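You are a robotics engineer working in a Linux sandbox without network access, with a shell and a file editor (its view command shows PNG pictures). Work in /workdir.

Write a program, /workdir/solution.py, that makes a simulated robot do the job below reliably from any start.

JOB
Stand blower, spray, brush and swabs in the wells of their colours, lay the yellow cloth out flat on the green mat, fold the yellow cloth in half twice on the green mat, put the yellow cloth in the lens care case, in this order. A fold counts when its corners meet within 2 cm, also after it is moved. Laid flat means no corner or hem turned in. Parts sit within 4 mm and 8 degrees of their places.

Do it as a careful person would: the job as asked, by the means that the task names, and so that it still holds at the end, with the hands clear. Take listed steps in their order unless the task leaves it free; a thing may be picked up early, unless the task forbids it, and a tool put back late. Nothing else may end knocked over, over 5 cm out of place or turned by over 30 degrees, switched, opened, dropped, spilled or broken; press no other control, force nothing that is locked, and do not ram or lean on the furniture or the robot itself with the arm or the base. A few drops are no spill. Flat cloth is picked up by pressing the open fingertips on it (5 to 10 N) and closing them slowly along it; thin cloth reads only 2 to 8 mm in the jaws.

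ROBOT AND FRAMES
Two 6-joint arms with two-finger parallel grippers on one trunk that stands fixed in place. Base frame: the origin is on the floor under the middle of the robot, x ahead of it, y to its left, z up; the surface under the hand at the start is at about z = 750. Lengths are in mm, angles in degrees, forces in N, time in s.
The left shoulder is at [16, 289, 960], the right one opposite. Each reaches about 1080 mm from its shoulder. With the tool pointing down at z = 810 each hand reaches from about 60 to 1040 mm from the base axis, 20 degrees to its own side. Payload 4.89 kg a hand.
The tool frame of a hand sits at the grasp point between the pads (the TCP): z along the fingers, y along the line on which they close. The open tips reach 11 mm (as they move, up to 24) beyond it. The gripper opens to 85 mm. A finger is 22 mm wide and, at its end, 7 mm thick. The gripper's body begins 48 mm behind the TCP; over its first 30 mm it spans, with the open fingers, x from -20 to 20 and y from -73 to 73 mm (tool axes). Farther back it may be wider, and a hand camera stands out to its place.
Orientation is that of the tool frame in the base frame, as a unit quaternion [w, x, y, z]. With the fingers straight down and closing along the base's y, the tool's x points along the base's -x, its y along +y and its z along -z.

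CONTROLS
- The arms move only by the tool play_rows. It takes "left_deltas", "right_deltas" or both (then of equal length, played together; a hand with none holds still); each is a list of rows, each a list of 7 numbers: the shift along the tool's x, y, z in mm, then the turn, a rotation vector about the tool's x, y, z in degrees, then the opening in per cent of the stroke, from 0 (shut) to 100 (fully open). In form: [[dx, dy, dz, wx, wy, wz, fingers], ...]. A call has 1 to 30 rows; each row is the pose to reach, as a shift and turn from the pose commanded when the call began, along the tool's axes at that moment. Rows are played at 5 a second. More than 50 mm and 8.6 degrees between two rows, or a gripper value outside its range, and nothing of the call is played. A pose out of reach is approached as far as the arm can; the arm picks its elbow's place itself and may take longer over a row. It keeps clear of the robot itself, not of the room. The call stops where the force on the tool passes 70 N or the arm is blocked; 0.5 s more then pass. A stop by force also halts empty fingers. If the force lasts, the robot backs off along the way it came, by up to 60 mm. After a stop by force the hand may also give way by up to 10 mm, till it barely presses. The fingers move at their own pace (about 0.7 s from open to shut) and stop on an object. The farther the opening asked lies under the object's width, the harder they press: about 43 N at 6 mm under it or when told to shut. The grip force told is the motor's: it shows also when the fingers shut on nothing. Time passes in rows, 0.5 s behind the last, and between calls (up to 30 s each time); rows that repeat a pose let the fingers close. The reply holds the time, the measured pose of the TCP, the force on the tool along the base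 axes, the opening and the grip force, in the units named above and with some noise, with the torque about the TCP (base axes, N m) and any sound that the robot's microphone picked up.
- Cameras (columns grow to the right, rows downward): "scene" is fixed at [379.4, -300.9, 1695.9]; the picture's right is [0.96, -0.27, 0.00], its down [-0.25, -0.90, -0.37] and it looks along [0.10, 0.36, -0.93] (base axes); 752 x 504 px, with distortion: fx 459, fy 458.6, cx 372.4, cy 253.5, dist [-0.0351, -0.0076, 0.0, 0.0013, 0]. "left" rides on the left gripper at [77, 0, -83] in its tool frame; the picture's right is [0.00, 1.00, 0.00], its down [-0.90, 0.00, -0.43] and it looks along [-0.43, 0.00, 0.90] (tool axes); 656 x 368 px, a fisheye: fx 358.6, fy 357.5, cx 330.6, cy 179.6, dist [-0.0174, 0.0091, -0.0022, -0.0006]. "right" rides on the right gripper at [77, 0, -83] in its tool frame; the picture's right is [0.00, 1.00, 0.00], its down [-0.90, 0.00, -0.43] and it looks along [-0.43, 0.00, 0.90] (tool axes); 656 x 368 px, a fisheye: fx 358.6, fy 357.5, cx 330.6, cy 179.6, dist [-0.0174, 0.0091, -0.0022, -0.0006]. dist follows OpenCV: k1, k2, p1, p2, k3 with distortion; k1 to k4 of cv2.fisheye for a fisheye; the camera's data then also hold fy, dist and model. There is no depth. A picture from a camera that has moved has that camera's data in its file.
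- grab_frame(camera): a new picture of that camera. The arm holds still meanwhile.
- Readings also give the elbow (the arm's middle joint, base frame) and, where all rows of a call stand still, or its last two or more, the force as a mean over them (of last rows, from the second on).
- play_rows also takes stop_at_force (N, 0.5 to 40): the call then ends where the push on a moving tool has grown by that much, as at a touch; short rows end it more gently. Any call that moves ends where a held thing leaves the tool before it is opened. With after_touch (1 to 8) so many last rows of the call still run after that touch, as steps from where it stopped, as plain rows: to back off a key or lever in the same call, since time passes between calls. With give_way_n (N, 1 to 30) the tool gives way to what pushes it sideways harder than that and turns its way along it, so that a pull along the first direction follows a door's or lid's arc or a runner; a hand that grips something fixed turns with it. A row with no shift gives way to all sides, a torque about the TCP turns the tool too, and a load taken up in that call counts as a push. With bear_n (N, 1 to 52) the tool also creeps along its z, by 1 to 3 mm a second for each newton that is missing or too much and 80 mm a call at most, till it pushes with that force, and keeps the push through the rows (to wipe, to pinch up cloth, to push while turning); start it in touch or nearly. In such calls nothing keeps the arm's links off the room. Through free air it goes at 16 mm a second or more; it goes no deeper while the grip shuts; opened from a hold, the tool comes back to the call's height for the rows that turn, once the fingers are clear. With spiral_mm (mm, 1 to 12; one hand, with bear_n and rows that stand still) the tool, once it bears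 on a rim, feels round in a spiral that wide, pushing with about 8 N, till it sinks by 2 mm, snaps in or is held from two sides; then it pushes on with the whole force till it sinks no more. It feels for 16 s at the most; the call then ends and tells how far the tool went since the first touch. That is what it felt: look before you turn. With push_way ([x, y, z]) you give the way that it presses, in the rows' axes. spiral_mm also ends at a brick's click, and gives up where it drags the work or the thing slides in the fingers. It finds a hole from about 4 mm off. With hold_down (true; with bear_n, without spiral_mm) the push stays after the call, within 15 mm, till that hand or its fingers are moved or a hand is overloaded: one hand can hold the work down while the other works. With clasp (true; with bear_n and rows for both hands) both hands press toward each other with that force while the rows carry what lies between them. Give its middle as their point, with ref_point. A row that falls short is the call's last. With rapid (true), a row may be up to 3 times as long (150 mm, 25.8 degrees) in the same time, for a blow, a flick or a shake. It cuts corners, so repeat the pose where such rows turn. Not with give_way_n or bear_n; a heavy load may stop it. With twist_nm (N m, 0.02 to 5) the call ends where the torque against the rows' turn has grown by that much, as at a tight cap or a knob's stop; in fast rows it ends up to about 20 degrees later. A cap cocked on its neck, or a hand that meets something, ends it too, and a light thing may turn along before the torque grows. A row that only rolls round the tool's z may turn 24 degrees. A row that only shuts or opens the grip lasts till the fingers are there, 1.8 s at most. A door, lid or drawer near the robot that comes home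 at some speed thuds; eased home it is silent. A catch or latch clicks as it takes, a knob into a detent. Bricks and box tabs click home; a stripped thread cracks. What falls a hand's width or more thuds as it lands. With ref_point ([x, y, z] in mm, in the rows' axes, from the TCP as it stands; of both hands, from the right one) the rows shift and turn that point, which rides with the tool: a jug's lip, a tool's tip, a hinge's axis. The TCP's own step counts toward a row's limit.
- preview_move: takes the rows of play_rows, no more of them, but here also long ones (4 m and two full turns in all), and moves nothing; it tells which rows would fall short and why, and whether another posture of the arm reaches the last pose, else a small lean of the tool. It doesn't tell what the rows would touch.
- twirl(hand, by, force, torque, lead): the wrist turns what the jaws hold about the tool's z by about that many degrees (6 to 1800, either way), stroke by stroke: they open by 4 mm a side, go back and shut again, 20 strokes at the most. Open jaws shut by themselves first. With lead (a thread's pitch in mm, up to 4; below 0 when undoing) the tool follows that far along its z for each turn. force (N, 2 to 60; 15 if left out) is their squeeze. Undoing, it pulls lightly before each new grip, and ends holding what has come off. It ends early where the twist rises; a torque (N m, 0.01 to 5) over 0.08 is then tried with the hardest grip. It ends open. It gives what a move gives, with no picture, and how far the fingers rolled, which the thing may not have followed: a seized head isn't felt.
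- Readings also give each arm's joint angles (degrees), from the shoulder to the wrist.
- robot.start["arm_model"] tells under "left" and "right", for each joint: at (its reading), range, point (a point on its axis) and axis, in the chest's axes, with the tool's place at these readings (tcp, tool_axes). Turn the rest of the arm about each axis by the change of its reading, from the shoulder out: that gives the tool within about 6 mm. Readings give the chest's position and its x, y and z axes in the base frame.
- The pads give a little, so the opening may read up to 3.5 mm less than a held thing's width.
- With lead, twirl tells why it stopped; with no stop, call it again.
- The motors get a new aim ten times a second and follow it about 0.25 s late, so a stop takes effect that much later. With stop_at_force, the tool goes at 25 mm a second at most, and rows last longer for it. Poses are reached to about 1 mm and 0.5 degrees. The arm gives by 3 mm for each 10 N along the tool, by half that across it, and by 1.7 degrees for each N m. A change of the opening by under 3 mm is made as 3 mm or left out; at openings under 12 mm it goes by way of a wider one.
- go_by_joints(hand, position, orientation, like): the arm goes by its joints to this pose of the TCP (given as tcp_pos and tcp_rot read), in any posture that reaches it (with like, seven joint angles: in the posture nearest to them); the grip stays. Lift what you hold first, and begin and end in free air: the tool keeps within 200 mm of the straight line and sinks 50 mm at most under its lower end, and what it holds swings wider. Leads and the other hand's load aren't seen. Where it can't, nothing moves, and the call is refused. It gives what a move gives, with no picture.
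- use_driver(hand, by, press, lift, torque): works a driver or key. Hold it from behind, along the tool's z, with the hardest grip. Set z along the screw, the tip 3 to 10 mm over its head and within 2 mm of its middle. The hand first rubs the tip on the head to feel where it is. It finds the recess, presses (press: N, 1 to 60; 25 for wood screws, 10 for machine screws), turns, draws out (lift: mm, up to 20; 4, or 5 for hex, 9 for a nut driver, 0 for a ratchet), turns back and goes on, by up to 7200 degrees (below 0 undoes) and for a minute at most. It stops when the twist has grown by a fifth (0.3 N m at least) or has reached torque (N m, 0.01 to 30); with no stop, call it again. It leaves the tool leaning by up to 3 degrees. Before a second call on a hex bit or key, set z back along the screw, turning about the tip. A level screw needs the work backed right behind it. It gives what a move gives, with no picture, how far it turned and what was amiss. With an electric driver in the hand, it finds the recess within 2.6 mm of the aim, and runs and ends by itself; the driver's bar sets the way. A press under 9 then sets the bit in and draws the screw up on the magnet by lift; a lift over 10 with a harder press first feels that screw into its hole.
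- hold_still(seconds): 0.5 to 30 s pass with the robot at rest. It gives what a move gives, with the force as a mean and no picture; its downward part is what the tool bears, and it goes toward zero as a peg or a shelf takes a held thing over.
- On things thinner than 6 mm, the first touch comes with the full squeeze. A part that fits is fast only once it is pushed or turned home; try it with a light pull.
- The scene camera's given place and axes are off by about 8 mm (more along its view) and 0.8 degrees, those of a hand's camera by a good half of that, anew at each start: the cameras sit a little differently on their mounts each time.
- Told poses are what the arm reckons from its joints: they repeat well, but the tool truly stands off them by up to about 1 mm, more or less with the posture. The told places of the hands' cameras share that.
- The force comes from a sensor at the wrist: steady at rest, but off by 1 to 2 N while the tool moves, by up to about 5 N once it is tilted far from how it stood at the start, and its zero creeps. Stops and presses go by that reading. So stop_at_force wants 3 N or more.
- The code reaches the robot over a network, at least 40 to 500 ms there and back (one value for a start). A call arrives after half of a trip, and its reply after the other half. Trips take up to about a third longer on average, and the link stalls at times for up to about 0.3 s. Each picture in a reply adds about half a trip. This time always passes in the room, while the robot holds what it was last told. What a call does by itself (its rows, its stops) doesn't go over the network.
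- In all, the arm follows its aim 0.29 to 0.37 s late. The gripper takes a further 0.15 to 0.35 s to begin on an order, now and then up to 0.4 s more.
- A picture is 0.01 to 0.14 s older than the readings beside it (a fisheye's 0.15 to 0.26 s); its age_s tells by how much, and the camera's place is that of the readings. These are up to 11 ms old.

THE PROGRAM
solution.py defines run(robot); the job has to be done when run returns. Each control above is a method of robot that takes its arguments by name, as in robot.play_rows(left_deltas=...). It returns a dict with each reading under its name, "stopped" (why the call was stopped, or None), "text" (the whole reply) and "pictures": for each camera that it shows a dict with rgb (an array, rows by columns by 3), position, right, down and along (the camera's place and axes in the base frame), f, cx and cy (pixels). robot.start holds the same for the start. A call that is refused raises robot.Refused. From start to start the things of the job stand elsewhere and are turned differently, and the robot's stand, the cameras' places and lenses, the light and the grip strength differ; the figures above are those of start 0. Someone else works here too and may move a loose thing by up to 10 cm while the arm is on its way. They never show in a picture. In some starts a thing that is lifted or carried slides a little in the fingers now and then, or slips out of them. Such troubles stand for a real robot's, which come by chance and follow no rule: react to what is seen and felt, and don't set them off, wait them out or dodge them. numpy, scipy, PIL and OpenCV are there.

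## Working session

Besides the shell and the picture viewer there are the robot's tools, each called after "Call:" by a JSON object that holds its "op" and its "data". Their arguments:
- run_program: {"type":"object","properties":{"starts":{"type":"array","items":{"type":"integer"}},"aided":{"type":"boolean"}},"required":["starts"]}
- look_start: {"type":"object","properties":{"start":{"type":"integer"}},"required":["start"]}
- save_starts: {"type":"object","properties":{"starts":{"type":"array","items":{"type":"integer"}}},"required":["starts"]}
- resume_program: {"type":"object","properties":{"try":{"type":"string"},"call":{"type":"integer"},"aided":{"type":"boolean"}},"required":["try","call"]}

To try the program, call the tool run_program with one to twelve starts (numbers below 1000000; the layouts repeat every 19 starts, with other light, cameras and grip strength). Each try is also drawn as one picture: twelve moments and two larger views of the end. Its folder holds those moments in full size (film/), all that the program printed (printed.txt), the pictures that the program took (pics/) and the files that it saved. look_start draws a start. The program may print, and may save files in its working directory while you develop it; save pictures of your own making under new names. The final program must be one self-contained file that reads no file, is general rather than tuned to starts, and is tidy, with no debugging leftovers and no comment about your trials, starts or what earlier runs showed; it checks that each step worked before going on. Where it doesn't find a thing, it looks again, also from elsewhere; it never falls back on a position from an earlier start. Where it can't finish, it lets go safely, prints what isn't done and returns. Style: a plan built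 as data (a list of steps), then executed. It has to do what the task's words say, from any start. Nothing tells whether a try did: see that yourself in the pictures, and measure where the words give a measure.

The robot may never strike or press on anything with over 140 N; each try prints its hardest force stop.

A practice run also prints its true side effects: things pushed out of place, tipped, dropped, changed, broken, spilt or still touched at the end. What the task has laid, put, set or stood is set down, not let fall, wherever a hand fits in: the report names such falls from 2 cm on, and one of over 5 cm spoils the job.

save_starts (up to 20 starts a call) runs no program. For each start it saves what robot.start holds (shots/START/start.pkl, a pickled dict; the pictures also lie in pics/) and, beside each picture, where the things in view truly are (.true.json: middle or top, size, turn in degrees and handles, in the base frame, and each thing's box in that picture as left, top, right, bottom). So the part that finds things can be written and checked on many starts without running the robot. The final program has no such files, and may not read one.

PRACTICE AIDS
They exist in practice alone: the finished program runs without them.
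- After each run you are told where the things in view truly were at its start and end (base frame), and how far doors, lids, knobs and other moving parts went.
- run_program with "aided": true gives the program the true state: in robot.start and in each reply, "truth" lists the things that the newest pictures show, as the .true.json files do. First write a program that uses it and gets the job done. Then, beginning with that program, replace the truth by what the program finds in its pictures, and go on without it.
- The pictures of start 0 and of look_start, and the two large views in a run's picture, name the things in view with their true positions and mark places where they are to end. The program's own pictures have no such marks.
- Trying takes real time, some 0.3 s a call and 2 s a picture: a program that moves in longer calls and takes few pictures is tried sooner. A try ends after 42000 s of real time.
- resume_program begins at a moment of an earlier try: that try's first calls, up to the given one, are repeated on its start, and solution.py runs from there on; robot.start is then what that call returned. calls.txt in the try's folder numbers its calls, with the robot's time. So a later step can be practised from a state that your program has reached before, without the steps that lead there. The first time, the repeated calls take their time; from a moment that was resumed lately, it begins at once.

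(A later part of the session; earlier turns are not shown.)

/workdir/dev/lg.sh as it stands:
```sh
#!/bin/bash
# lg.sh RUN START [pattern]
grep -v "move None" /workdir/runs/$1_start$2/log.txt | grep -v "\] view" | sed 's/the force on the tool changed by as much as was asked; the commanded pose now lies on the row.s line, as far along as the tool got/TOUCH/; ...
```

```bash
cd /workdir; cat dev/src/50_cloth.py
```

```text
# ---------------------------------------------------------------- handling cloth

class Spoiled(Exception):
    """The cloth is out of shape and has to be laid out anew."""


def cloth_home(bench):
    return bench.on_mat(0, -8)


def search_cloth(bench):
    """Roughly where the cloth is, from views of the whole work place."""
    plans = [Plan(view, bench.mat.middle, 650, TABLE_Z + 10, 5.0) for view in bench.overview()]
    patch = largest_patch(np.any([is_colour(p.rgb, 'yellow') & p.seen for p in plans], axis=0))
    if patch.sum() < 120:
        raise Trouble('the yellow cloth is not in sight')
    return plans[0].xy[patch].mean(axis=0)


def see_cloth(bench, near):
    """The cloth from above: with both hands' cameras where both arms reach, else with the nearer one."""
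    rig = bench.rig
    for attempt, height in enumerate((1200, 1320, 1250, 1350)):
        near = search_cloth(bench) if attempt == 2 else near
        poses = {hand: camera_over(near + [0, OUTWARD[hand] * 130], height, 0.0, 0.3 * (height - TABLE_Z)) for hand in HANDS}
        if all(rig.reaches(hand, pose) for hand, pose in poses.items()) and norm(near - bench.mat.middle) < 170:
            rig.move({hand: rig.over(hand, pose, CLEAR_Z) for hand, pose in poses.items()}, hold=2)
            views = [rig.view(hand) for hand in HANDS]
        else:
            hand = HANDS[int(near[1] < 0)]
            bench.park(other(hand))
            views = [bench.look_at(hand, near, height)]
        level = CASE_FLOOR_Z if in_case(bench, near) else MAT_Z
        cloth = find_cloth(views, near, level)
        if cloth:
            bench.cloth = cloth
            note_cloth(cloth)
            return cloth
        part = find_cloth(views[:1], near, level, whole=False)
        near = part.middle if part else near
    raise Trouble('the yellow cloth cannot be seen as a whole')


def touch_down(rig, grips, force, level=MAT_Z):
    """Presses open fingertips on the cloth."""
    def above(rise):
        return {hand: grip._replace(pos=at(grip.pos, level + tip_reach(grip.gap) + rise)) for hand, grip in grips.items()}

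    height = min(CLEAR_Z, *(rig.aim[hand].pos[2] for hand in grips))
    rig.move({hand: rig.over(hand, pose, height) for hand, pose in above(45).items()})
    rig.move({hand: [pose] for hand, pose in above(7).items()}, step=20, hold=1)
    rig.move({hand: [rig.aim[hand]] for hand in grips}, hold=5, bear_n=force)


def shut_on_cloth(rig, hands, force, shut=0.0):
    """Shuts the pressing fingers slowly and lifts them a little; True if each hand has cloth."""
    try:
        rig.move({hand: [rig.changed(hand, gap=max(rig.aim[hand].gap * k / 4, shut)) for k in (3, 2, 1, 0)] for hand in hands},
                 bear_n=force)
        pressed = [rig.width(hand) for hand in hands]
        rig.move({hand: [rig.changed(hand, 14)] for hand in hands}, hold=2)
    except Slipped:
        return False
    note('PINCH', pressed, [rig.width(hand) for hand in hands])
    return all(rig.pinches(hand) for hand in hands)


def pinch(rig, grips, level=MAT_Z):
    touch_down(rig, grips, 7, level)
    if shut_on_cloth(rig, grips, 7):
        return True
    release(rig, grips, 40, level)
    return False


def release(rig, hands, gap, level=MAT_Z, height=3):
    """Lets cloth go with the fingertips at a small height over it, and rises."""
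    rig.move({hand: [rig.changed(hand, pos=at(rig.aim[hand].pos, level + 24 + height))] for hand in hands}, step=15)
    rig.move({hand: [rig.changed(hand, gap=gap)] for hand in hands}, hold=2)
    rig.move({hand: [rig.changed(hand, 25), rig.changed(hand, 70)] for hand in hands}, step=25)


def tips_at(pose, xy, z, lean=(0.0, 0.0)):
    """A pose changed so that its fingertips, leaning, are at a place."""
    pose = pose._replace(lean=np.asarray(lean, float))
    return pose._replace(pos=at(xy, z) - tip_reach(pose.gap) * rotation(pose).apply([0, 0, 1]))


def slip_off(rig, hands, way, gap):
    """Opens hands that lean out along a direction, the lower finger staying put, and draws them out from under the cloth."""
    def opened(hand, share, out=0.0, rise=0.0):
        pose = rig.aim[hand]
        cos, sin = unit(norm(pose.lean))
        return pose._replace(pos=pose.pos + at(-way * cos, sin) * gap * share / 2 + at(way * out, rise), gap=gap * share)

    rig.move({hand: [opened(hand, 0.5), opened(hand, 1)] for hand in hands}, hold=2)
    rig.move({hand: [rig.changed(hand, pos=rig.aim[hand].pos + at(way * out, rise)) for out, rise in ((30, 6), (42, 30))]
              for hand in hands}, step=10)
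    rig.move({hand: [rig.changed(hand, 50, lean=(0.0, 0.0))] for hand in hands})


def give_up_hold(bench):
    """After a slip or a stop: lays on the mat what a hand still holds, and clears the hands."""
    rig = bench.rig
    holders = [hand for hand in HANDS if rig.pinches(hand)]
    for hand in HANDS:
        if hand not in holders[:1]:
            rig.go(hand, rig.changed(hand, gap=40.0), hold=1)
            bench.park(hand)
    for hand in holders[:1]:
        try:
            rig.go(hand, *rig.over(hand, rig.changed(hand, pos=at(bench.on_mat(60, 0), 830), lean=(0.0, 0.0)), 1000), step=30)
        except Slipped:
            pass
        release(rig, [hand], 40)


def together(*stations):
    """Paths for each hand from a row of poses for all of them."""
    return {hand: [station[hand] for station in stations] for hand in stations[0]}


# ---------------------------------------------------------------- laying the cloth flat

def free_grip(bench, xy, gap, *later):
    """A hand and a pose to pinch at a place, from which it also reaches some later places."""
    rig = bench.rig
    options = [(hand, Pose(at(xy, CLEAR_Z), yaw, gap)) for hand in HANDS for yaw in (0.0, 45.0, -45.0, 90.0, -90.0)]
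    options = [(hand, pose) for hand, pose in options
               if all(rig.reaches(hand, pose._replace(pos=at(p, CLEAR_Z))) for p in (xy, *later))]
    if not options:
        raise Trouble('the yellow cloth is out of reach')
    return max(options, key=lambda o: min(hand_clearance(bench, xy, o[1].yaw), 30) - 0.01 * abs(o[1].yaw)
               + 0.001 * OUTWARD[o[0]] * xy[1])


def inside_point(cloth, way, depth=22):
    """The place well inside the outline that lies farthest along a direction."""
    contour = cloth.outline.astype(np.float32)
    places = cloth.middle + grid((180, 4), (180, 4))
    depths = np.array([cv2.pointPolygonTest(contour, place, True) for place in places.tolist()])
    places = places[depths >= min(depth, depths.max())]
    return places[(places @ way).argmax()]


def tow(bench, cloth):
    """Draws the cloth by its leading end on to the middle of the mat."""
    rig = bench.rig
    shift = cloth_home(bench) - cloth.outline.mean(axis=0)
    xy = inside_point(cloth, shift)
    hand, grip = free_grip(bench, xy, 44.0, xy + shift)
    bench.park(other(hand))
    if not pinch(rig, {hand: grip}):
        return cloth.middle
    rig.go(hand, rig.changed(hand, pos=at(xy + shift * 0.1, 800)), rig.changed(hand, pos=at(xy + shift, 795)), step=20)
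    release(rig, [hand], 50)
    return cloth_home(bench)


def hang_out(bench, cloth, choice):
    """Lifts the cloth by one place so that it falls open, and trails it on to the mat."""
    rig = bench.rig
    boxed = in_case(bench, cloth.middle)
    corners = sorted(cloth.corners, key=trueness, reverse=True)
    if boxed or not corners:
        xy = inside_point(cloth, bench.case.middle - cloth.middle, 45)
    else:
        corner = corners[choice % len(corners)]
        xy = corner.tip + unit(corner.inward) * 22
    start, end = bench.on_mat(-20, -170), bench.on_mat(-20, 110)
    hand, grip = free_grip(bench, xy, 36.0, start, end)
    bench.park(other(hand))
    if not pinch(rig, {hand: grip}, CASE_FLOOR_Z if boxed else MAT_Z):
        return cloth.middle
    stations = [(xy, 1130), (start, 1130), (start, 1080), (end, 800)]
    rig.go(hand, *[rig.changed(hand, pos=at(*station)) for station in stations], step=25)
    release(rig, [hand], 42)
    return cloth_home(bench)


def trueness(corner):
    """How likely a pointed place is one of the cloth's own corners, not the end of a fold."""
    return np.exp(-((corner.angle - 85) / 45) ** 2) / (1 + max(corner.rise - 0.5, 0) / 3)


def hem_grips(bench, first, second, lay):
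    """Grips on the two ends of a hem that will lead along the heading `lay`, and the turn that this takes."""
    outward = heading(second.tip - first.tip) - 90
    turn = wrap(lay - outward)
    ends = dict(zip(HANDS, (second, first) if unit(lay)[0] > 0 else (first, second)))
    grips = {}
    for hand, corner in ends.items():
        square = outward + (135 if corner is first else -135)
        skew = np.clip(wrap(corner.inward - square), -30, 30)
        depth = 21 if corner.angle > 65 else 30
        grips[hand] = Pose(at(corner.tip + unit(corner.inward) * depth, CLEAR_Z),
                           bench.mat.angle - 90 * OUTWARD[hand] - turn + skew, 34.0)
    apart = norm(grips['left'].pos - grips['right'].pos)
    fits = abs(turn) < 115 and apart > 115 and all(bench.rig.reaches(hand, grip) for hand, grip in grips.items())
    return (grips, turn) if fits else None


def best_hem(bench, cloth, tried):
    """The grips, turn and laying direction for the two corners that most likely end one hem."""
    options = []
    for first, second in itertools.permutations(cloth.corners, 2):
        chord = second.tip - first.tip
        if norm(chord) > CLOTH_SIDE + 14:
            continue
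        beyond = cloth.outline.take(first.index + np.arange((second.index - first.index) % len(cloth.outline)), axis=0, mode='wrap')
        skews = [wrap(first.inward - heading(chord) - 45), wrap(second.inward - heading(chord) - 135)]
        merit = (trueness(first) + trueness(second) + ramp(norm(chord), 150, 240) + ramp(norm(chord), 228, 240) / 2
                 - 4 * max(area_of(beyond), 0) / cloth.area - np.abs(skews).sum() / 120
                 - sum(norm(first.tip - a) + norm(second.tip - b) < 70 for a, b in tried))
        for way, cost in ((0, 0.0), (180, 0.25)):
            lay = bench.mat.angle + way
            if found := hem_grips(bench, first, second, lay):
                options.append((merit - cost - abs(found[1]) / 600, *found, lay, (first.tip, second.tip)))
    note('hems', [(round(float(o[0]), 2), int(o[2]), int(o[3]), np.int32(o[4]).tolist()) for o in sorted(options, key=lambda o: -o[0])[:4]])
    return max(options, key=lambda option: option[0], default=None)


def spread(bench, grips, turn, lay):
    """Lifts the pinched hem, draws it taut and trails the cloth out over the mat."""
    rig = bench.rig
    home, way = cloth_home(bench), unit(lay)
    begin = {hand: rig.aim[hand] for hand in HANDS}
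    middle, span = (begin['left'].pos + begin['right'].pos)[:2] / 2, norm(begin['left'].pos - begin['right'].pos)
    across = bench.mat.angle + 90

    def holding(xy, z, apart, share=1.0):
        side = unit(across - turn * (1 - share)) * apart / 2
        return {hand: Pose(at(xy + OUTWARD[hand] * side, z),
                           share * (across - 90 - 90 * OUTWARD[hand]) + (1 - share) * begin[hand].yaw, 0.0) for hand in HANDS}

    hanging, slack = home - way * 60, min(span, 185)
    rig.move(together(*[holding(middle + (hanging - middle) * k, 830 + 240 * k, span + (slack - span) * k, k)
                        for k in np.linspace(0, 1, 7)]), step=35, hold=2)
    rig.move(together(holding(hanging, 1070, 330)), step=4, stop_at_force=3)
    span = norm(rig.pos('left') - rig.pos('right')) - 3
    note('TAUT', span, rig.width('left'), rig.width('right'))
    if not all(rig.pinches(hand) for hand in HANDS):
        raise Slipped('the yellow cloth')
    end = home + way * (CLOTH_SIDE / 2 - 22)
    if way[0] > 0:      # over the table's front edge, which combs the cloth out
        back = home - way * (MAT_SIZE[0] / 2 + 25)
        stations = [(hanging, 1070), (back, 1060), (back, 830), (back + way * 40, 800), (end - way * 30, 797)]
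    else:
        back = home - way * 185
        while not all(rig.reaches(hand, pose) for hand, pose in holding(back, 1030, span).items()):
            back = back + way * 10
        stations = [(hanging, 1070), (back, 1030), (back + way * 15, 995), (back + way * 60, 975), (end - way * 45, 805)]
    rig.move(together(*[holding(xy, z, span) for xy, z in stations], holding(end, 780 + V['air'], span)), step=25)
    release(rig, HANDS, 44, height=V['air'])


def stroke(rig, grips, shift):
    """Presses fingertips on the cloth and draws it along the mat."""
    touch_down(rig, grips, 5)
    rig.move({hand: [rig.changed(hand, pos=rig.aim[hand].pos + at(shift, 0))] for hand in grips}, step=5, hold=1, bear_n=5)
    rig.move({hand: [rig.changed(hand, 45)] for hand in grips}, step=20)


def smooth(bench, cloth):
    """Draws the cloth to and fro by its hems; the mat pulls out what is rucked or turned under behind."""
    rig = bench.rig
    middle = cloth.middle
    for axis in (0, 1):
        along = unit(cloth.angle + 90 * axis)
        offset = along @ (middle - cloth_home(bench))
        side = -1.0 if offset > 0 else 1.0
        for way, length in ((along * side, 30 + abs(offset)), (-along * side, 30)):
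            place = middle + way * (cloth.size[axis] / 2 - 34)
            if axis == 0 and V['two']:
                grips = {hand: Pose(at(place + unit(cloth.angle + 90) * OUTWARD[hand] * 92, CLEAR_Z),
                                    cloth.angle - 90 * OUTWARD[hand], 0.0) for hand in HANDS}
            else:
                hand = 'left' if way[1] > 0.5 else 'right'
                grips = {hand: Pose(at(place, CLEAR_Z), cloth.angle - 90 * OUTWARD[hand] * axis, OPEN)}
                bench.park(other(hand))
            stroke(rig, grips, way * length)
            middle = middle + way * (length - 4)
            peek(bench, 'stroke')


def is_spread(cloth):
    tips = np.array([c.tip for c in cloth.corners if abs(c.angle - 90) < 28]).reshape(-1, 2)
    return len(tips) >= 3 and cloth.size.min() > 222 and cloth.size.max() < 262 and cloth.area > 0.9 * CLOTH_SIDE ** 2


def lay_flat(bench):
    near = bench.cloth.middle if bench.cloth else bench.heap.mean(axis=0) if len(bench.heap) else search_cloth(bench)
    tried, stale, widest, smoothed = [], 0, 0.0, 0
    for attempt in range(ROUNDS):
        cloth = see_cloth(bench, near)
        on_mat = box_distance(cloth.outline, bench.mat.middle, MAT_SIZE, bench.mat.angle).max() < 4
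        if is_flat(cloth) and on_mat and smoothed:
            return
        stale, widest = (0, cloth.area) if cloth.area > 1.04 * widest else (stale + 1, widest)
        near = cloth_home(bench)
        try:
            if in_case(bench, cloth.middle) or V['hang'] and attempt == 0:
                near = hang_out(bench, cloth, attempt)
            elif norm(cloth.outline.mean(axis=0) - near) > 110:
                near = tow(bench, cloth)
            elif is_spread(cloth) and not smoothed:
                smooth(bench, cloth)
                smoothed, stale = 1, 0
            elif stale < 4 and (hem := best_hem(bench, cloth, tried)):
                _, grips, turn, lay, ends = hem
                tried, smoothed = tried[-1:] + [ends], 0
                if pinch(bench.rig, grips):
                    spread(bench, grips, turn, lay)
            else:
                near, stale, widest, smoothed = hang_out(bench, cloth, attempt), 0, 0.0, 0
        except (Slipped, Blocked):
            give_up_hold(bench)
    raise Trouble('the yellow cloth does not lie flat')


# ---------------------------------------------------------------- folding

def box_corner(cloth, x, y):
    return cloth.middle + turned(cloth.size / 2 * [x, y], cloth.angle)


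def lay_down(rig, hands, way, end, hang, run, level, lean, gap):
    """Lowers hanging cloth so that it trails behind the fingertips, whose middle stops over `end`."""
    begin = {hand: rig.aim[hand] for hand in hands}
    middle = np.mean([pose.pos[:2] for pose in begin.values()], axis=0)

    def holding(back, rise, share=0.0):
        return {hand: tips_at(pose, pose.pos[:2] + end - way * back - middle, level + rise, -way * lean * share)
                for hand, pose in begin.items()}

    height = begin[hands[0]].pos[2] - level - 24
    rig.move(together(holding(run, max(height, hang + 15)), holding(run, hang + 15)), step=25, hold=3)
    rig.move(together(holding(run - 10, hang - 6), holding(run - hang + 8, 24, 0.7), holding(0, 11, 1.0)), step=15, hold=1)
    if lean:
        slip_off(rig, hands, way, gap)
    else:
        release(rig, hands, gap, level)


def fold_once(bench):
    """Lifts the cloth by the middles of its side hems, so that it hangs in half, and lays it down."""
    rig = bench.rig
    for _ in range(3):
        cloth = bench.cloth
        if not is_flat(cloth):
            raise Spoiled
        grips = {hand: Pose(at(box_corner(cloth, 0, OUTWARD[hand] * 0.87), CLEAR_Z), cloth.angle - 90 * OUTWARD[hand], 40.0)
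                 for hand in HANDS}
        rig.move({hand: rig.over(hand, grip, CLEAR_Z) for hand, grip in grips.items()}, hold=2)
        for hand in HANDS:
            close = find_cloth([rig.view(hand)], cloth.middle, whole=False, half=200)
            ends = [corner_near(close, box_corner(cloth, x, OUTWARD[hand]), 16) for x in (-1, 1)]
            if None in ends:
                break
            along = unit(cloth.angle)
            grips[hand] = grips[hand]._replace(
                pos=grips[hand].pos + at(along * (along @ ((ends[0].tip + ends[1].tip) / 2 - grips[hand].pos[:2]) + V['off']), 0))
        else:
            if pinch(rig, grips):
                break
        see_cloth(bench, cloth.middle)
    else:
        raise Spoiled
    middle = (rig.aim['left'].pos + rig.aim['right'].pos) / 2
    rig.move({hand: [rig.changed(hand, pos=at(rig.aim[hand].pos, 905))] for hand in HANDS}, step=25)
    lay_down(rig, HANDS, unit(cloth.angle), bench.on_mat(50, -4), 108, 158, MAT_Z, V['lean1'], 30)
    strip = see_cloth(bench, cloth_home(bench))
    if not is_strip(strip):
        raise Spoiled


def is_strip(cloth):
    return (np.abs(cloth.size - [CLOTH_SIDE / 2, CLOTH_SIDE]) < [14, 16]).all() and cloth.area > 0.86 * cloth.size.prod()


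def is_packet(cloth):
    return (np.abs(cloth.size - CLOTH_SIDE / 2) < 24).all() and cloth.area > 0.8 * cloth.size.prod()


def edge_along(cloth, start, way):
    """Where a line from a place inside the cloth crosses its outline."""
    offsets = cloth.outline - start
    ahead = offsets[(offsets @ way > 0) & (np.abs(cross(way, offsets)) < 9)] @ way
    return start + way * np.median(ahead) if len(ahead) else None


def scoop(rig, hand, edge, inward, yaw, gap, bite, tilts, force, shut):
    """Takes all layers at an edge: one finger presses on them, the other sweeps in along the mat."""
    def pose(width, z):
        tilt = np.interp(width, [16, gap], tilts[::-1])
        tips = tips_at(Pose(None, yaw, width), edge + inward * (bite - width / 2), 0, inward * tilt)
        return tips._replace(pos=at(tips.pos, z + tip_reach(width) - tip_reach(gap)))

    touch_down(rig, {hand: pose(gap, CLEAR_Z)}, force)
    note('TOUCHED', rig.pos(hand)[2] - tip_reach(gap) - MAT_Z, rig.readings[hand + '_moment'])
    z = rig.aim[hand].pos[2]
    rig.go(hand, *[pose(width, z) for width in np.repeat(np.linspace(gap, 18, int((gap - 18) / 4) + 1)[1:], 2)], bear_n=force)
    spy(rig, hand)
    return shut_on_cloth(rig, [hand], force, shut)


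def fold_again(bench):
    """Takes both layers at the strip's right end and carries them over on to its left end."""
    rig, hand = bench.rig, 'right'
    for attempt in range(4):
        strip = bench.cloth
        if not is_strip(strip):
            raise Spoiled
        bench.park(other(hand))
        along, across = unit(strip.angle + 90), unit(strip.angle)
        corner = box_corner(strip, -1, -1)
        rig.go(hand, *rig.over(hand, Pose(at(corner + across * 47 + along * 10, 860), strip.angle, 50.0), 860), hold=2)
        close = find_cloth([rig.view(hand)], corner, whole=False, half=150)
        tip = corner_near(close, corner, 20)
        edge = tip and edge_along(close, tip.tip + across * V['side'] + along * 30, -along)
        if edge is not None:
            if scoop(rig, hand, edge, along, strip.angle, *V['scoop']) and carry_over(bench, hand, strip, tip.tip):
                if not is_packet(see_cloth(bench, box_corner(strip, 0, 0.5))):
                    raise Spoiled
                return
            release(rig, [hand], 44)
        see_cloth(bench, strip.middle)
    raise Spoiled


def carry_over(bench, hand, strip, tip):
    """Carries the held end over; where the lower layer has stayed behind, it is brought back instead."""
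    rig = bench.rig
    along, across = unit(strip.angle + 90), unit(strip.angle)
    begin = rig.aim[hand]
    beside = across * (across @ (begin.pos[:2] - tip)) - along * (V['scoop'][1] + 2)

    def arch(target, angles):
        return [tips_at(begin, begin.pos[:2] + (target - begin.pos[:2]) * (1 - np.cos(t)) / 2, MAT_Z + 15 + 55 * np.sin(t),
                        -along * V['lean2'] * max(2 * t / np.pi - 1, 0)) for t in np.radians(angles)]

    goal = box_corner(strip, -1, 1)
    rig.go(hand, *arch(goal + beside, [20, 40, 60, 80]), step=15, hold=2)
    aim = rig.aim[hand]
    view = rig.view(hand)
    rig.aim[hand] = aim
    bared = tip + across * 16 + along * 12 + turned(grid((10, 2), (8, 2)), strip.angle)
    left_behind = view.sample(is_colour(view.rgb, 'yellow').astype(np.float32), np.column_stack([bared, np.full(len(bared), MAT_Z)]))
    note('BEHIND', left_behind.mean()); ct('arch')
    if left_behind.mean() > 0.4:
        rig.go(hand, *arch(goal + beside, [60, 40, 20, 0]), rig.changed(hand, pos=begin.pos - at(along * 20, 6)), step=15)
        return False
    seen = corner_near(find_cloth([view], goal, whole=False, half=150), goal, 25)
    note('goal', goal, seen and seen.tip, 'beside', beside)
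    rig.go(hand, *arch(goal + beside, [95, 110, 130, 150, 165, 180]), step=12, hold=2)
    spy(rig, hand); ct('down')
    slip_off(rig, [hand], along, 34)
    return True


# ---------------------------------------------------------------- packing

def tray_way(bench, hand, yaw, outward):
    """The heading along which the folded cloth is best trailed into the tray, and the hand's yaw for it."""
    tray = on_case(bench.case, TRAY_MIDDLE)
    options = []
    for way in bench.case.angle + np.arange(0, 360, 90):
        for turned_yaw in bench.rig.yaws(hand, tray, yaw + way - outward, 360):
            places = [tray + unit(way) * s for s in (-70, 40)]
            if all(bench.rig.reaches(hand, Pose(at(xy, 1000), turned_yaw, 0.0)) for xy in places):
                room = min(hand_clearance(bench, xy, turned_yaw) for xy in places)
                options.append((min(room, 25) - 0.05 * abs(turned_yaw - yaw), way, turned_yaw))
    if not options:
        raise Trouble('the lens care case is out of reach')
    return max(options)[1:]


def pack(bench):
    """Takes the folded cloth by its last fold, all layers at once, and trails it into the tray."""
    rig, hand = bench.rig, 'left'
    bench.park(other(hand))
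    locate_case(bench, hand)
    for _ in range(3):
        packet = bench.cloth
        if not is_packet(packet):
            raise Spoiled
        inward = unit(packet.angle + 90)
        expected = box_corner(packet, 0, -1)
        rig.go(hand, *rig.over(hand, Pose(at(expected + inward * 10, CLEAR_Z), packet.angle, 36.0), CLEAR_Z), hold=2)
        close = find_cloth([rig.view(hand)], expected, whole=False, half=150)
        edge = close and edge_along(close, expected + inward * 30, -inward)
        if edge is not None and norm(edge - expected) < 10 and corner_near(close, box_corner(packet, -1, -1), 15):
            if scoop(rig, hand, edge, inward, packet.angle, *pack_variant()):
                break
            release(rig, [hand], 44)
        see_cloth(bench, packet.middle)
        bench.park(other(hand))
    else:
        raise Spoiled
    way, yaw = tray_way(bench, hand, rig.aim[hand].yaw, packet.angle - 90)
    tray = on_case(bench.case, TRAY_MIDDLE)
    lifted = rig.changed(hand, pos=at(edge + inward * 70, 900), lean=(0.0, 0.0))
    rig.go(hand, lifted, lifted._replace(pos=at(lifted.pos, 1000)), lifted._replace(pos=at(tray, 1000), yaw=yaw), step=25, hold=2)
    case = locate_case(bench, hand, rig.view(hand))
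    ct('hang')
    lay_down(rig, [hand], unit(way), on_case(case, TRAY_MIDDLE) + unit(way) * 38, 98, CASE_FLOOR_Z, 30)
    if not is_packed(bench):
        raise Spoiled


def is_packed(bench):
    bench.park('right')
    tray = on_case(bench.case, TRAY_MIDDLE)
    view = bench.look_at('left', tray, 1080)
    case = locate_case(bench, 'left', view)
    bench.cloth = packet = find_cloth([view], tray, CASE_FLOOR_Z) or see_cloth(bench, tray)
    note_cloth(packet)
    return is_packet(packet) and box_distance(packet.outline, on_case(case, TRAY_MIDDLE), TRAY_SIZE, case.angle).max() < 0
```

```bash
cd /workdir; for s in 76 77 78 80 81 84 86 88 90 91 92 93; do echo "== $s"; dev/lg.sh 018 $s "\] V |GAPS|TRANSPORT|MISSED|DONE|NOT FLAT|BEHIND|Spoiled|Error|Trouble|Slipped|Blocked|PINCH" 140; done
```

```text
== 76
[0 0.0|0] V (18, 1, 0, 0, 0, 'a', 45, 40, 'HF')
[37 92.2|469] PINCH [2.9] [2.9]
[49 121.7|838] PINCH [2.4, 2.4] [2.4, 2.4]
[63 164.4|1415] PINCH [2.4, 7.6] [2.4, 2.4]
[112 273.9|2157] DONE flat
[120 296.4|2339] PINCH [2.4, 2.9] [2.4, 2.9]
[129 314.5|2560] GAPS fold1 [238, 248, 9, 17, 234, 243]
[145 349.9|2842] PINCH [3.6] [3.1]
[147 353.0|2882] BEHIND 0.0
[155 369.1|2985] GAPS fold2 [10, 26, 12, 17, 7, 18]
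[160 380.1|3008] TRANSPORT H
[167 401.1|3248] PINCH [6.5] [4.0]
[169 405.9|3315] GAPS hang [31, 55, 19, 33, 25, 39] 4.0
[177 423.2|3488] GAPS moved H [12, 41, 19, 33, 22, 36]
[182 434.3|3515] TRANSPORT F
[189 451.6|3733] PINCH [3.1] [3.1]
[191 456.0|3824] GAPS hang [27, 49, 14, 27, 24, 49] 3.1
[199 472.7|4009] GAPS moved F [19, 29, 13, 23, 16, 19]
== 77
[0 0.0|0] V (18, 0, 1, 0, 30, 'b', 45, 40, 'CH')
[37 82.4|455] PINCH [2.9] [2.9]
[50 116.9|916] PINCH [8.3, 8.3] [2.1, 2.9]
[64 151.9|1361] PINCH [2.3, 2.3] [2.3, 2.3]
[108 240.6|1967] PINCH [2.9, 2.3] [2.9, 2.3]
[153 327.6|2610] PINCH [2.9, 2.3] [2.9, 2.3]
[159 342.8|2803] NOT FLAT the yellow cloth does not lie flat
 fold_once(b); s = b.cloth; note('GAPS fold1', gaps(ct('fold1'))); save_state(b, 'strip')
 raise Spoiled
<run_path>.Spoiled
== 78
[0 0.0|0] V (28, 1, 0, -4, 0, 'c', 45, 40, 'FI')
[37 83.1|419] PINCH [11.2] [10.9]
[49 114.6|845] PINCH [5.7, 8.1] [5.2, 2.3]
[63 147.7|1260] PINCH [2.3, 2.3] [2.3, 2.3]
[146 319.2|2447] PINCH [2.3, 2.3] [2.3, 2.3]
[152 336.3|2661] NOT FLAT the yellow cloth does not lie flat
[163 359.8|2833] PINCH [2.9, 2.9] [2.9, 2.9]
[172 376.6|2959] GAPS fold1 [25, 258, 247, 234, 223, 25]
[188 403.4|3106] PINCH [5.2] [4.7]
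[190 406.2|3134] BEHIND 0.0
[198 419.6|3236] GAPS fold2 [26, 31, 57, 26, 39, 30]
[203 429.1|3262] TRANSPORT F
[210 444.6|3433] PINCH [10.4] [4.7]
[212 448.6|3503] GAPS hang [25, 52, 111, 37, 91, 63] 4.7
[220 463.6|3664] GAPS moved F [22, 18, 35, 39, 35, 46]
[225 473.4|3693] TRANSPORT I
[232 492.2|3975] PINCH [8.3] [6.8]
[234 496.6|4052] GAPS hang [141, 160, 158, 35, 20, 21] 6.8
[242 512.5|4192] GAPS moved I [28, 64, 46, 40, 29, 40]
== 80
[0 0.0|0] V (28, 0, 1, -4, 30, 'd', 45, 40, 'Ih')
[22 55.3|306] PINCH [7.2] [3.6]
[35 86.5|661] PINCH [4.0, 3.2] [3.2, 2.8]
[49 125.5|1185] PINCH [7.2, 2.4] [2.0, 2.4]
[93 214.0|1822] PINCH [2.4, 2.4] [2.4, 2.4]
[137 310.0|2442] PINCH [2.4, 2.4] [2.4, 2.4]
[143 327.2|2649] NOT FLAT the yellow cloth does not lie flat
[154 350.9|2833] PINCH [8.0, 2.8] [2.0, 2.8]
[163 369.0|2968] GAPS fold1 [51, 277, 244, 245, 208, 46]
 fold_again(b); oc = ct('fold2'); note('GAPS fold2', gaps(oc)); save_state(b, 'packet')
 raise Spoiled
<run_path>.Spoiled
== 81
[0 0.0|0] V (18, 1, 1, 0, 30, 'a', 58, 40, 'hC')
[37 76.5|375] PINCH [2.4] [2.4]
[50 111.5|898] PINCH [7.6, 8.8] [2.4, 7.6]
[75 169.6|1616] PINCH [2.4, 2.4] [2.4, 2.4]
[89 207.2|1980] PINCH [2.4, 2.4] [2.0, 2.4]
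[127 276.3|2520] DONE flat
 fold_once(b); s = b.cloth; note('GAPS fold1', gaps(ct('fold1'))); save_state(b, 'strip')
 raise Spoiled
<run_path>.Spoiled
== 84
[0 0.0|0] V (18, 0, 0, -4, 0, 'b', 32, 40, 'HI')
[37 95.3|573] PINCH [6.5] [3.1]
[49 127.8|1022] PINCH [2.9, 2.4] [2.4, 2.4]
[66 169.5|1526] PINCH [2.4, 1.9] [2.4, 1.9]
[104 250.1|2025] DONE flat
[112 266.6|2133] PINCH [2.4, 2.4] [2.4, 2.4]
[121 284.4|2322] GAPS fold1 [237, 239, 21, 11, 240, 241]
[137 311.5|2500] PINCH [5.5] [2.9]
[139 314.6|2558] BEHIND 0.0
[147 329.4|2721] GAPS fold2 [21, 21, 15, 18, 21, 20]
[152 340.0|2755] TRANSPORT H
[159 360.1|3008] PINCH [6.8] [5.5]
[161 364.6|3062] GAPS hang [48, 41, 115, 16, 159, 150] 5.5
[169 381.6|3194] GAPS moved H [35, 25, 55, 22, 89, 73]
[174 392.0|3217] TRANSPORT I
[181 407.9|3397] PINCH [10.8] [9.6]
[183 412.4|3453] GAPS hang [152, 168, 62, 21, 184, 195] 9.6
[191 429.1|3590] GAPS moved I [106, 122, 92, 39, 46, 84]
== 86
[0 0.0|0] V (28, 1, 1, -4, 30, 'b', 58, 25, 'FC')
[22 66.1|359] PINCH [1.2] [1.2]
[46 135.9|1141] PINCH [2.4, 2.4] [2.4, 2.4]
[82 236.5|2144] PINCH [2.0, 8.4] [2.0, 2.4]
[97 280.8|2650] PINCH [2.4, 1.6] [2.4, 1.6]
[103 298.6|2856] NOT FLAT the yellow cloth does not lie flat
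[114 324.9|3004] PINCH [2.8, 2.4] [2.8, 2.4]
[123 344.6|3140] GAPS fold1 [5, 252, 245, 247, 240, 7]
[139 374.8|3315] PINCH [2.4] [2.4]
[141 378.0|3348] BEHIND 1.0
[158 413.6|3612] PINCH [7.2] [2.8]
[160 416.8|3660] BEHIND 0.0
[168 432.8|3805] GAPS fold2 [140, 24, 35, 139, 106, 36]
[173 444.1|3845] TRANSPORT F
[180 466.1|4188] PINCH [6.4] [4.0]
[182 470.6|4271] GAPS hang [126, 33, 43, 130, 99, 32] 3.6
[190 489.2|4432] GAPS moved F [146, 16, 34, 141, 114, 28]
[195 500.4|4456] TRANSPORT C
[202 524.2|4724] PINCH [4.4] [2.4]
[204 529.0|4819] GAPS hang [168, 15, 25, 157, 147, 19] 2.4
[212 548.4|5011] GAPS moved C [176, 23, 41, 159, 135, 26]
== 88
[0 0.0|0] V (10, 0, 0, 0, 0, 'a', 32, 25, 'CF')
[22 63.8|436] PINCH [3.6] [3.6]
[34 96.4|883] PINCH [8.0, 7.2] [3.6, 2.4]
[51 139.0|1449] PINCH [2.4, 2.4] [2.4, 2.4]
[95 234.7|2057] PINCH [2.4, 2.4] [2.4, 2.4]
[139 335.8|2775] PINCH [2.4, 7.2] [2.4, 2.4]
[145 354.5|2961] NOT FLAT the yellow cloth does not lie flat
[156 378.6|3094] PINCH [2.4, 2.8] [2.4, 2.4]
[165 395.9|3250] GAPS fold1 [239, 245, 4, 8, 241, 247]
[181 430.0|3497] PINCH [6.4] [4.0]
[183 432.9|3543] BEHIND 0.0
[191 446.4|3683] GAPS fold2 [33, 41, 24, 20, 33, 48]
[196 456.9|3713] TRANSPORT C
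[203 478.3|4015] PINCH [4.8] [4.0]
[205 482.9|4090] GAPS hang [30, 25, 24, 8, 28, 30] 4.0
[213 501.0|4236] GAPS moved C [29, 28, 22, 13, 28, 35]
[218 511.1|4266] TRANSPORT F
[225 531.9|4523] PINCH [7.2] [3.6]
[227 536.2|4580] GAPS hang [28, 40, 16, 23, 20, 38] 3.6
[235 552.3|4765] GAPS moved F [17, 29, 16, 24, 25, 41]
== 90
[0 0.0|0] V (10, 1, 1, -4, 0, 'd', 58, 40, 'IH')
[37 83.1|433] PINCH [2.4] [2.4]
[50 118.5|828] PINCH [2.0, 2.4] [2.0, 2.4]
[93 203.4|1622] PINCH [2.4, 2.4] [2.4, 2.4]
[136 290.6|2233] PINCH [2.4, 2.4] [2.4, 2.4]
[171 358.6|2779] NOT FLAT the yellow cloth does not lie flat
 fold_once(b); s = b.cloth; note('GAPS fold1', gaps(ct('fold1'))); save_state(b, 'strip')
 raise Spoiled
<run_path>.Spoiled
== 91
[0 0.0|0] V (18, 1, 0, 0, 30, 'c', 32, 40, 'hF')
[22 61.4|380] PINCH [2.9] [2.9]
[45 116.0|931] PINCH [6.0, 2.4] [2.4, 2.4]
[59 150.3|1348] PINCH [12.8, 2.4] [2.9, 2.4]
[73 183.1|1682] PINCH [2.4, 2.4] [2.4, 2.4]
[116 266.6|2232] PINCH [2.4, 2.4] [2.4, 2.4]
[122 283.2|2435] NOT FLAT the yellow cloth does not lie flat
[133 306.3|2635] PINCH [2.4, 2.9] [2.4, 2.9]
[142 323.9|2795] GAPS fold1 [6, 247, 246, 245, 244, 28]
[158 348.6|2935] PINCH [7.2] [6.0]
[160 351.3|2964] BEHIND 0.0
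[168 364.7|3062] GAPS fold2 [14, 17, 39, 17, 41, 30]
[173 373.6|3083] TRANSPORT h
[180 387.5|3243] PINCH [6.0] [5.2]
[182 391.8|3292] GAPS hang [15, 30, 38, 37, 38, 25] 5.2
[190 407.1|3428] GAPS moved h [12, 31, 32, 33, 36, 27]
[195 415.9|3453] TRANSPORT F
[202 431.2|3661] PINCH [3.1] [3.1]
[204 435.3|3738] GAPS hang [13, 43, 38, 52, 47, 28] 3.1
[212 450.0|3895] GAPS moved F [11, 9, 27, 17, 30, 30]
== 92
[0 0.0|0] V (28, 0, 1, 0, 0, 'b', 45, 40, 'HC')
[22 55.0|288] PINCH [2.3] [2.1]
[35 86.3|601] PINCH [2.1, 2.1] [2.1, 2.1]
[49 118.2|1017] PINCH [2.1, 2.3] [2.1, 2.3]
[88 195.1|1569] DONE flat
[96 212.6|1737] PINCH [2.3, 2.3] [2.3, 2.3]
[105 228.5|1881] GAPS fold1 [240, 245, 11, 13, 231, 235]
[121 256.6|2073] PINCH [2.9] [2.3]
[123 259.5|2112] BEHIND 1.0
[140 291.6|2441] PINCH [2.1] [2.1]
[142 294.4|2483] BEHIND 0.38
 fold_again(b); oc = ct('fold2'); note('GAPS fold2', gaps(oc)); save_state(b, 'packet')
 raise Spoiled
<run_path>.Spoiled
== 93
[0 0.0|0] V (18, 1, 0, -4, 30, 'a', 45, 40, 'Fh')
[37 91.0|534] PINCH [3.2] [3.2]
[49 123.8|962] PINCH [2.4, 2.4] [2.4, 2.4]
[66 163.3|1457] PINCH [2.4, 4.4] [2.4, 4.0]
[109 259.5|2185] PINCH [2.4, 2.0] [2.4, 2.0]
[152 353.9|2921] PINCH [2.4, 2.4] [2.4, 2.4]
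[158 371.3|3054] NOT FLAT the yellow cloth does not lie flat
[169 395.2|3190] PINCH [2.8, 2.4] [2.8, 2.4]
[178 413.9|3352] GAPS fold1 [239, 250, 20, 11, 225, 235]
[194 441.6|3521] PINCH [4.8] [4.8]
[196 444.5|3559] BEHIND 0.0
[204 458.3|3695] GAPS fold2 [22, 41, 20, 22, 30, 41]
[209 469.4|3732] TRANSPORT F
[216 484.8|3958] PINCH [7.6] [3.6]
[218 489.1|4063] GAPS hang [31, 64, 16, 36, 32, 66] 3.6
[226 505.7|4245] GAPS moved F [15, 42, 23, 33, 34, 54]
[231 515.5|4272] TRANSPORT h
[238 530.2|4437] PINCH [12.0] [8.4]
[240 534.7|4492] GAPS hang [32, 37, 25, 34, 34, 55] 8.4
[248 551.1|4635] GAPS moved h [21, 50, 23, 37, 32, 57]
```

```bash
cd /workdir; for s in 76 77 78 80 81 84; do echo "== $s"; dev/lg.sh 018 $s "\] V |TRUE|TAUT|DONE|NOT FLAT" 170 | sed -E 's/\|[0-9]+\]/]/; s/, /,/g' | awk '/TRUE fold1/{print; exit} {print}' | tail -n +5; done
```

```text
== 76
[58 143.8] TRUE seen [[498,227,783],[559,91,753],[424,-82,753],[574,75,761]] open 0.48 top 796.0 sides [152.0,219.0,217.0,171.0]
[65 170.4] TAUT 197.61 2.4 2.4
[72 186.7] TRUE seen [[432,176,757],[434,-67,759],[671,-58,755],[668,170,758]] open 0.96 top 769.0 sides [243.0,237.0,228.0,236.0]
[83 213.0] TRUE seen [[429,176,755],[432,-67,759],[671,-57,756],[667,170,758]] open 0.96 top 769.0 sides [243.0,239.0,227.0,238.0]
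[89 226.7] TRUE stroke [[397,174,754],[399,-68,759],[642,-60,757],[643,172,756]] open 0.97 top 769.0 sides [242.0,243.0,232.0,246.0]
[95 237.6] TRUE stroke [[402,174,754],[406,-69,759],[652,-66,754],[647,171,756]] open 1.0 top 760.0 sides [243.0,246.0,237.0,245.0]
[102 252.2] TRUE stroke [[414,154,754],[407,-89,759],[652,-97,753],[654,145,757]] open 1.0 top 760.0 sides [243.0,245.0,242.0,240.0]
[109 269.0] TRUE stroke [[412,178,755],[409,-66,759],[651,-70,753],[653,172,757]] open 1.0 top 759.0 sides [244.0,242.0,242.0,241.0]
[112 273.9] TRUE seen [[412,178,755],[409,-66,759],[651,-70,753],[653,172,757]] open 1.0 top 759.0 sides [244.0,242.0,242.0,241.0]
[112 273.9] DONE flat
[129 314.5] TRUE seen [[485,182,753],[475,-56,762],[489,-66,760],[492,177,753]] open 0.5 top 768.0 sides [238.0,17.0,243.0,9.0]
[129 314.5] TRUE fold1 [[485,182,753],[475,-56,762],[489,-66,760],[492,177,753]] open 0.5 top 768.0 sides [238.0,17.0,243.0,9.0]
== 77
[59 138.1] TRUE seen [[493,-172,751],[533,-61,755],[437,122,766],[600,4,755]] open 0.54 top 780.0 sides [118.0,207.0,202.0,206.0]
[66 157.4] TAUT 199.0 2.3 2.3
[73 171.7] TRUE seen [[433,-127,753],[417,112,755],[660,114,770],[669,-110,755]] open 0.97 top 770.0 sides [240.0,243.0,225.0,237.0]
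[80 184.7] TRUE stroke [[462,-131,753],[436,103,755],[679,117,770],[679,-104,753]] open 0.96 top 770.0 sides [235.0,244.0,222.0,219.0]
[86 193.4] TRUE stroke [[440,-135,753],[409,103,755],[652,117,770],[680,-103,753]] open 0.98 top 770.0 sides [240.0,244.0,222.0,242.0]
[93 207.9] TRUE stroke [[438,-113,753],[407,127,756],[651,139,770],[673,-85,754]] open 0.98 top 770.0 sides [242.0,245.0,226.0,237.0]
[100 222.2] TRUE stroke [[438,-138,753],[409,102,755],[650,113,770],[678,-109,753]] open 0.97 top 770.0 sides [242.0,242.0,224.0,242.0]
[103 226.6] TRUE seen [[438,-138,753],[409,102,755],[650,113,770],[678,-109,753]] open 0.97 top 770.0 sides [242.0,242.0,224.0,242.0]
[110 246.4] TAUT 215.4 2.9 2.3
[117 260.7] TRUE seen [[667,-111,753],[437,-124,755],[440,120,768],[664,114,753]] open 0.93 top 771.0 sides [230.0,244.0,225.0,225.0]
[124 273.6] TRUE stroke [[651,-113,753],[411,-125,755],[416,120,768],[650,115,753]] open 0.98 top 768.0 sides [240.0,245.0,235.0,228.0]
[130 282.0] TRUE stroke [[663,-113,754],[430,-121,755],[438,120,768],[658,117,753]] open 0.96 top 768.0 sides [233.0,241.0,221.0,230.0]
[137 296.8] TRUE stroke [[664,-94,753],[431,-99,755],[437,146,768],[665,140,753]] open 0.97 top 768.0 sides [233.0,245.0,229.0,234.0]
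[144 311.3] TRUE stroke [[667,-115,753],[430,-122,755],[437,122,768],[667,122,754]] open 0.99 top 768.0 sides [237.0,244.0,230.0,237.0]
[147 315.6] TRUE seen [[667,-115,753],[430,-122,755],[437,122,768],[667,122,754]] open 0.99 top 768.0 sides [237.0,244.0,230.0,237.0]
[155 333.6] TAUT 215.6 2.9 2.3
[159 342.8] NOT FLAT the yellow cloth does not lie flat
[162 346.7] TRUE seen [[656,-104,753],[423,-123,754],[412,115,762],[639,119,753]] open 0.94 top 768.0 sides [234.0,238.0,227.0,224.0]
[167 354.8] TRUE seen [[656,-104,753],[423,-123,754],[412,115,762],[639,119,753]] open 0.94 top 768.0 sides [234.0,238.0,227.0,224.0]
[172 363.0] TRUE seen [[656,-104,753],[423,-123,754],[412,115,762],[639,119,753]] open 0.94 top 768.0 sides [234.0,238.0,227.0,224.0]
[177 371.2] TRUE seen [[656,-104,753],[423,-123,754],[412,115,762],[639,119,753]] open 0.94 top 768.0 sides [234.0,238.0,227.0,224.0]
== 78
[58 135.8] TRUE seen [[707,150,765],[541,190,753],[512,-52,753],[682,-58,753]] open 0.8 top 775.0 sides [171.0,244.0,170.0,210.0]
[65 153.7] TAUT 212.8 2.3 2.3
[72 167.6] TRUE seen [[700,173,756],[468,171,753],[461,-69,753],[702,-65,753]] open 0.98 top 768.0 sides [232.0,240.0,241.0,238.0]
[78 179.5] TRUE stroke [[732,171,757],[494,178,753],[478,-59,753],[719,-65,753]] open 0.97 top 767.0 sides [238.0,238.0,241.0,236.0]
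[84 188.9] TRUE stroke [[711,171,759],[472,177,753],[456,-55,753],[693,-73,753]] open 0.98 top 767.0 sides [239.0,233.0,238.0,245.0]
[91 201.9] TRUE stroke [[712,144,757],[476,158,753],[449,-82,753],[693,-100,753]] open 1.0 top 762.0 sides [236.0,242.0,245.0,245.0]
[98 217.2] TRUE stroke [[707,161,755],[474,163,753],[457,-70,753],[696,-79,753]] open 0.98 top 767.0 sides [233.0,234.0,239.0,240.0]
[101 221.8] TRUE seen [[707,161,755],[474,163,753],[457,-70,753],[696,-79,753]] open 0.98 top 767.0 sides [233.0,234.0,239.0,240.0]
[112 251.5] TRUE seen [[703,157,760],[469,154,754],[457,-67,754],[698,-85,753]] open 0.96 top 768.0 sides [234.0,221.0,242.0,242.0]
[118 263.4] TRUE stroke [[737,155,757],[496,166,753],[469,-65,753],[710,-87,753]] open 0.98 top 761.0 sides [241.0,233.0,242.0,244.0]
[124 272.8] TRUE stroke [[710,157,758],[472,165,753],[445,-64,753],[688,-90,753]] open 1.0 top 763.0 sides [238.0,231.0,244.0,248.0]
[131 286.5] TRUE stroke [[709,196,760],[470,193,753],[458,-41,753],[700,-49,753]] open 1.0 top 764.0 sides [239.0,234.0,242.0,245.0]
[138 302.1] TRUE stroke [[712,175,758],[475,182,753],[456,-46,753],[700,-72,753]] open 1.0 top 767.0 sides [237.0,229.0,245.0,247.0]
[141 306.7] TRUE seen [[712,175,758],[475,182,753],[456,-46,753],[700,-72,753]] open 1.0 top 767.0 sides [237.0,229.0,245.0,247.0]
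[148 325.3] TAUT 220.82 2.3 2.3
[152 336.3] NOT FLAT the yellow cloth does not lie flat
[155 340.3] TRUE seen [[723,176,760],[484,169,753],[484,-69,753],[720,-65,753]] open 0.95 top 768.0 sides [239.0,238.0,236.0,241.0]
[172 376.6] TRUE seen [[545,190,756],[538,166,756],[543,-68,753],[524,-56,765]] open 0.5 top 768.0 sides [25.0,234.0,25.0,247.0]
[172 376.6] TRUE fold1 [[545,190,756],[538,166,756],[543,-68,753],[524,-56,765]] open 0.5 top 768.0 sides [25.0,234.0,25.0,247.0]
== 80
[44 107.3] TRUE seen [[426,-75,751],[542,139,753],[385,258,771],[464,48,754]] open 0.6 top 775.0 sides [243.0,198.0,225.0,129.0]
[51 131.7] TAUT 215.7 2.0 2.4
[58 146.7] TRUE seen [[621,-13,753],[621,228,753],[383,226,760],[391,-8,767]] open 0.96 top 767.0 sides [241.0,238.0,234.0,230.0]
[65 160.2] TRUE stroke [[596,-15,753],[597,222,753],[355,227,759],[360,-9,767]] open 0.97 top 767.0 sides [237.0,242.0,236.0,236.0]
[71 169.5] TRUE stroke [[617,-15,753],[609,223,754],[374,221,760],[386,-10,767]] open 0.94 top 768.0 sides [238.0,235.0,231.0,231.0]
[77 180.6] TRUE stroke [[624,-45,753],[616,199,753],[382,201,760],[386,-37,767]] open 0.99 top 767.0 sides [244.0,234.0,238.0,239.0]
[84 196.1] TRUE stroke [[619,-21,753],[620,223,753],[380,221,759],[391,-17,767]] open 0.97 top 767.0 sides [244.0,240.0,238.0,228.0]
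[87 200.8] TRUE seen [[619,-21,753],[620,223,753],[380,221,759],[391,-17,767]] open 0.97 top 767.0 sides [244.0,240.0,238.0,228.0]
[95 220.2] TAUT 219.8 2.4 2.4
[102 235.3] TRUE seen [[624,-22,753],[622,222,753],[385,221,760],[392,-15,766]] open 0.96 top 766.0 sides [244.0,237.0,236.0,232.0]
[109 248.7] TRUE stroke [[597,-23,753],[600,217,753],[356,222,759],[359,-16,766]] open 1.0 top 766.0 sides [240.0,244.0,238.0,238.0]
[115 258.0] TRUE stroke [[619,-21,753],[603,219,753],[376,216,760],[387,-18,766]] open 0.95 top 769.0 sides [241.0,227.0,234.0,232.0]
[122 274.3] TRUE stroke [[624,6,753],[595,234,753],[376,239,760],[395,2,766]] open 0.97 top 768.0 sides [230.0,219.0,238.0,229.0]
[129 290.1] TRUE stroke [[631,-7,753],[595,234,753],[367,208,759],[396,-27,766]] open 0.97 top 766.0 sides [244.0,230.0,237.0,236.0]
[132 294.7] TRUE seen [[631,-7,753],[595,234,753],[367,208,759],[396,-27,766]] open 0.97 top 766.0 sides [244.0,230.0,237.0,236.0]
[139 316.0] TAUT 213.7 2.4 2.4
[143 327.2] NOT FLAT the yellow cloth does not lie flat
[146 331.3] TRUE seen [[624,224,753],[384,222,754],[383,-21,757],[621,-15,755]] open 0.96 top 764.0 sides [240.0,243.0,238.0,239.0]
[163 369.0] TRUE seen [[479,253,761],[439,222,753],[452,-23,758],[426,15,761]] open 0.51 top 779.0 sides [51.0,245.0,46.0,244.0]
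[163 369.0] TRUE fold1 [[479,253,761],[439,222,753],[452,-23,758],[426,15,761]] open 0.51 top 779.0 sides [51.0,245.0,46.0,244.0]
== 81
[59 130.8] TRUE seen [[665,-66,754],[515,-45,761],[512,109,761],[567,-37,753]] open 0.33 top 787.0 sides [152.0,154.0,156.0,102.0]
[70 155.6] TRUE seen [[666,-64,753],[514,-44,760],[520,113,765],[567,-44,753]] open 0.33 top 786.0 sides [153.0,157.0,164.0,101.0]
[77 176.8] TAUT 254.0 2.4 2.4
[84 191.2] TRUE seen [[695,-120,753],[597,85,753],[764,199,779],[655,14,755]] open 0.59 top 779.0 sides [227.0,204.0,216.0,140.0]
[91 212.6] TAUT 204.8 2.0 2.4
[98 225.8] TRUE seen [[517,-72,760],[522,168,766],[759,173,762],[752,-59,771]] open 0.96 top 771.0 sides [240.0,237.0,232.0,236.0]
[104 236.4] TRUE stroke [[540,-71,757],[544,173,764],[783,173,763],[780,-59,770]] open 0.97 top 770.0 sides [244.0,239.0,232.0,241.0]
[110 245.3] TRUE stroke [[513,-70,762],[516,173,764],[757,174,762],[752,-61,770]] open 0.98 top 770.0 sides [243.0,241.0,235.0,239.0]
[117 257.4] TRUE stroke [[512,-93,757],[518,153,763],[755,153,762],[752,-84,768]] open 0.97 top 768.0 sides [246.0,237.0,237.0,240.0]
[124 271.9] TRUE stroke [[526,-81,757],[515,158,764],[753,179,762],[758,-56,770]] open 0.96 top 770.0 sides [239.0,239.0,235.0,234.0]
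[127 276.3] TRUE seen [[526,-81,757],[515,158,764],[753,179,762],[758,-56,770]] open 0.96 top 770.0 sides [239.0,239.0,235.0,234.0]
[127 276.3] DONE flat
[132 284.3] TRUE seen [[526,-81,757],[515,158,764],[753,179,762],[758,-56,770]] open 0.96 top 770.0 sides [239.0,239.0,235.0,234.0]
[137 292.4] TRUE seen [[526,-81,757],[515,158,764],[753,179,762],[758,-56,770]] open 0.96 top 770.0 sides [239.0,239.0,235.0,234.0]
[142 300.5] TRUE seen [[526,-81,757],[515,158,764],[753,179,762],[758,-56,770]] open 0.96 top 770.0 sides [239.0,239.0,235.0,234.0]
== 84
[61 154.3] TRUE seen [[435,204,755],[489,85,753],[367,-70,753],[530,53,753]] open 0.55 top 777.0 sides [131.0,197.0,204.0,178.0]
[68 175.5] TAUT 201.52 2.4 1.9
[75 191.3] TRUE seen [[383,187,753],[364,-53,753],[607,-58,756],[615,169,753]] open 0.98 top 770.0 sides [241.0,243.0,227.0,233.0]
[82 206.4] TRUE stroke [[379,185,753],[339,-52,753],[582,-60,753],[603,166,753]] open 0.98 top 768.0 sides [240.0,243.0,227.0,225.0]
[88 216.9] TRUE stroke [[382,185,753],[362,-53,753],[603,-65,753],[609,167,753]] open 0.99 top 767.0 sides [239.0,241.0,232.0,228.0]
[94 228.9] TRUE stroke [[386,165,753],[360,-75,753],[602,-85,753],[620,145,753]] open 1.0 top 767.0 sides [241.0,242.0,231.0,235.0]
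[101 245.1] TRUE stroke [[385,189,753],[366,-51,753],[603,-68,753],[625,170,753]] open 0.99 top 761.0 sides [241.0,238.0,239.0,241.0]
[104 250.1] TRUE seen [[385,189,753],[366,-51,753],[603,-68,753],[625,170,753]] open 0.99 top 761.0 sides [241.0,238.0,239.0,241.0]
[104 250.1] DONE flat
[121 284.4] TRUE seen [[457,181,753],[423,-54,754],[432,-57,759],[472,181,767]] open 0.5 top 771.0 sides [237.0,11.0,241.0,21.0]
[121 284.4] TRUE fold1 [[457,181,753],[423,-54,754],[432,-57,759],[472,181,767]] open 0.5 top 771.0 sides [237.0,11.0,241.0,21.0]
```

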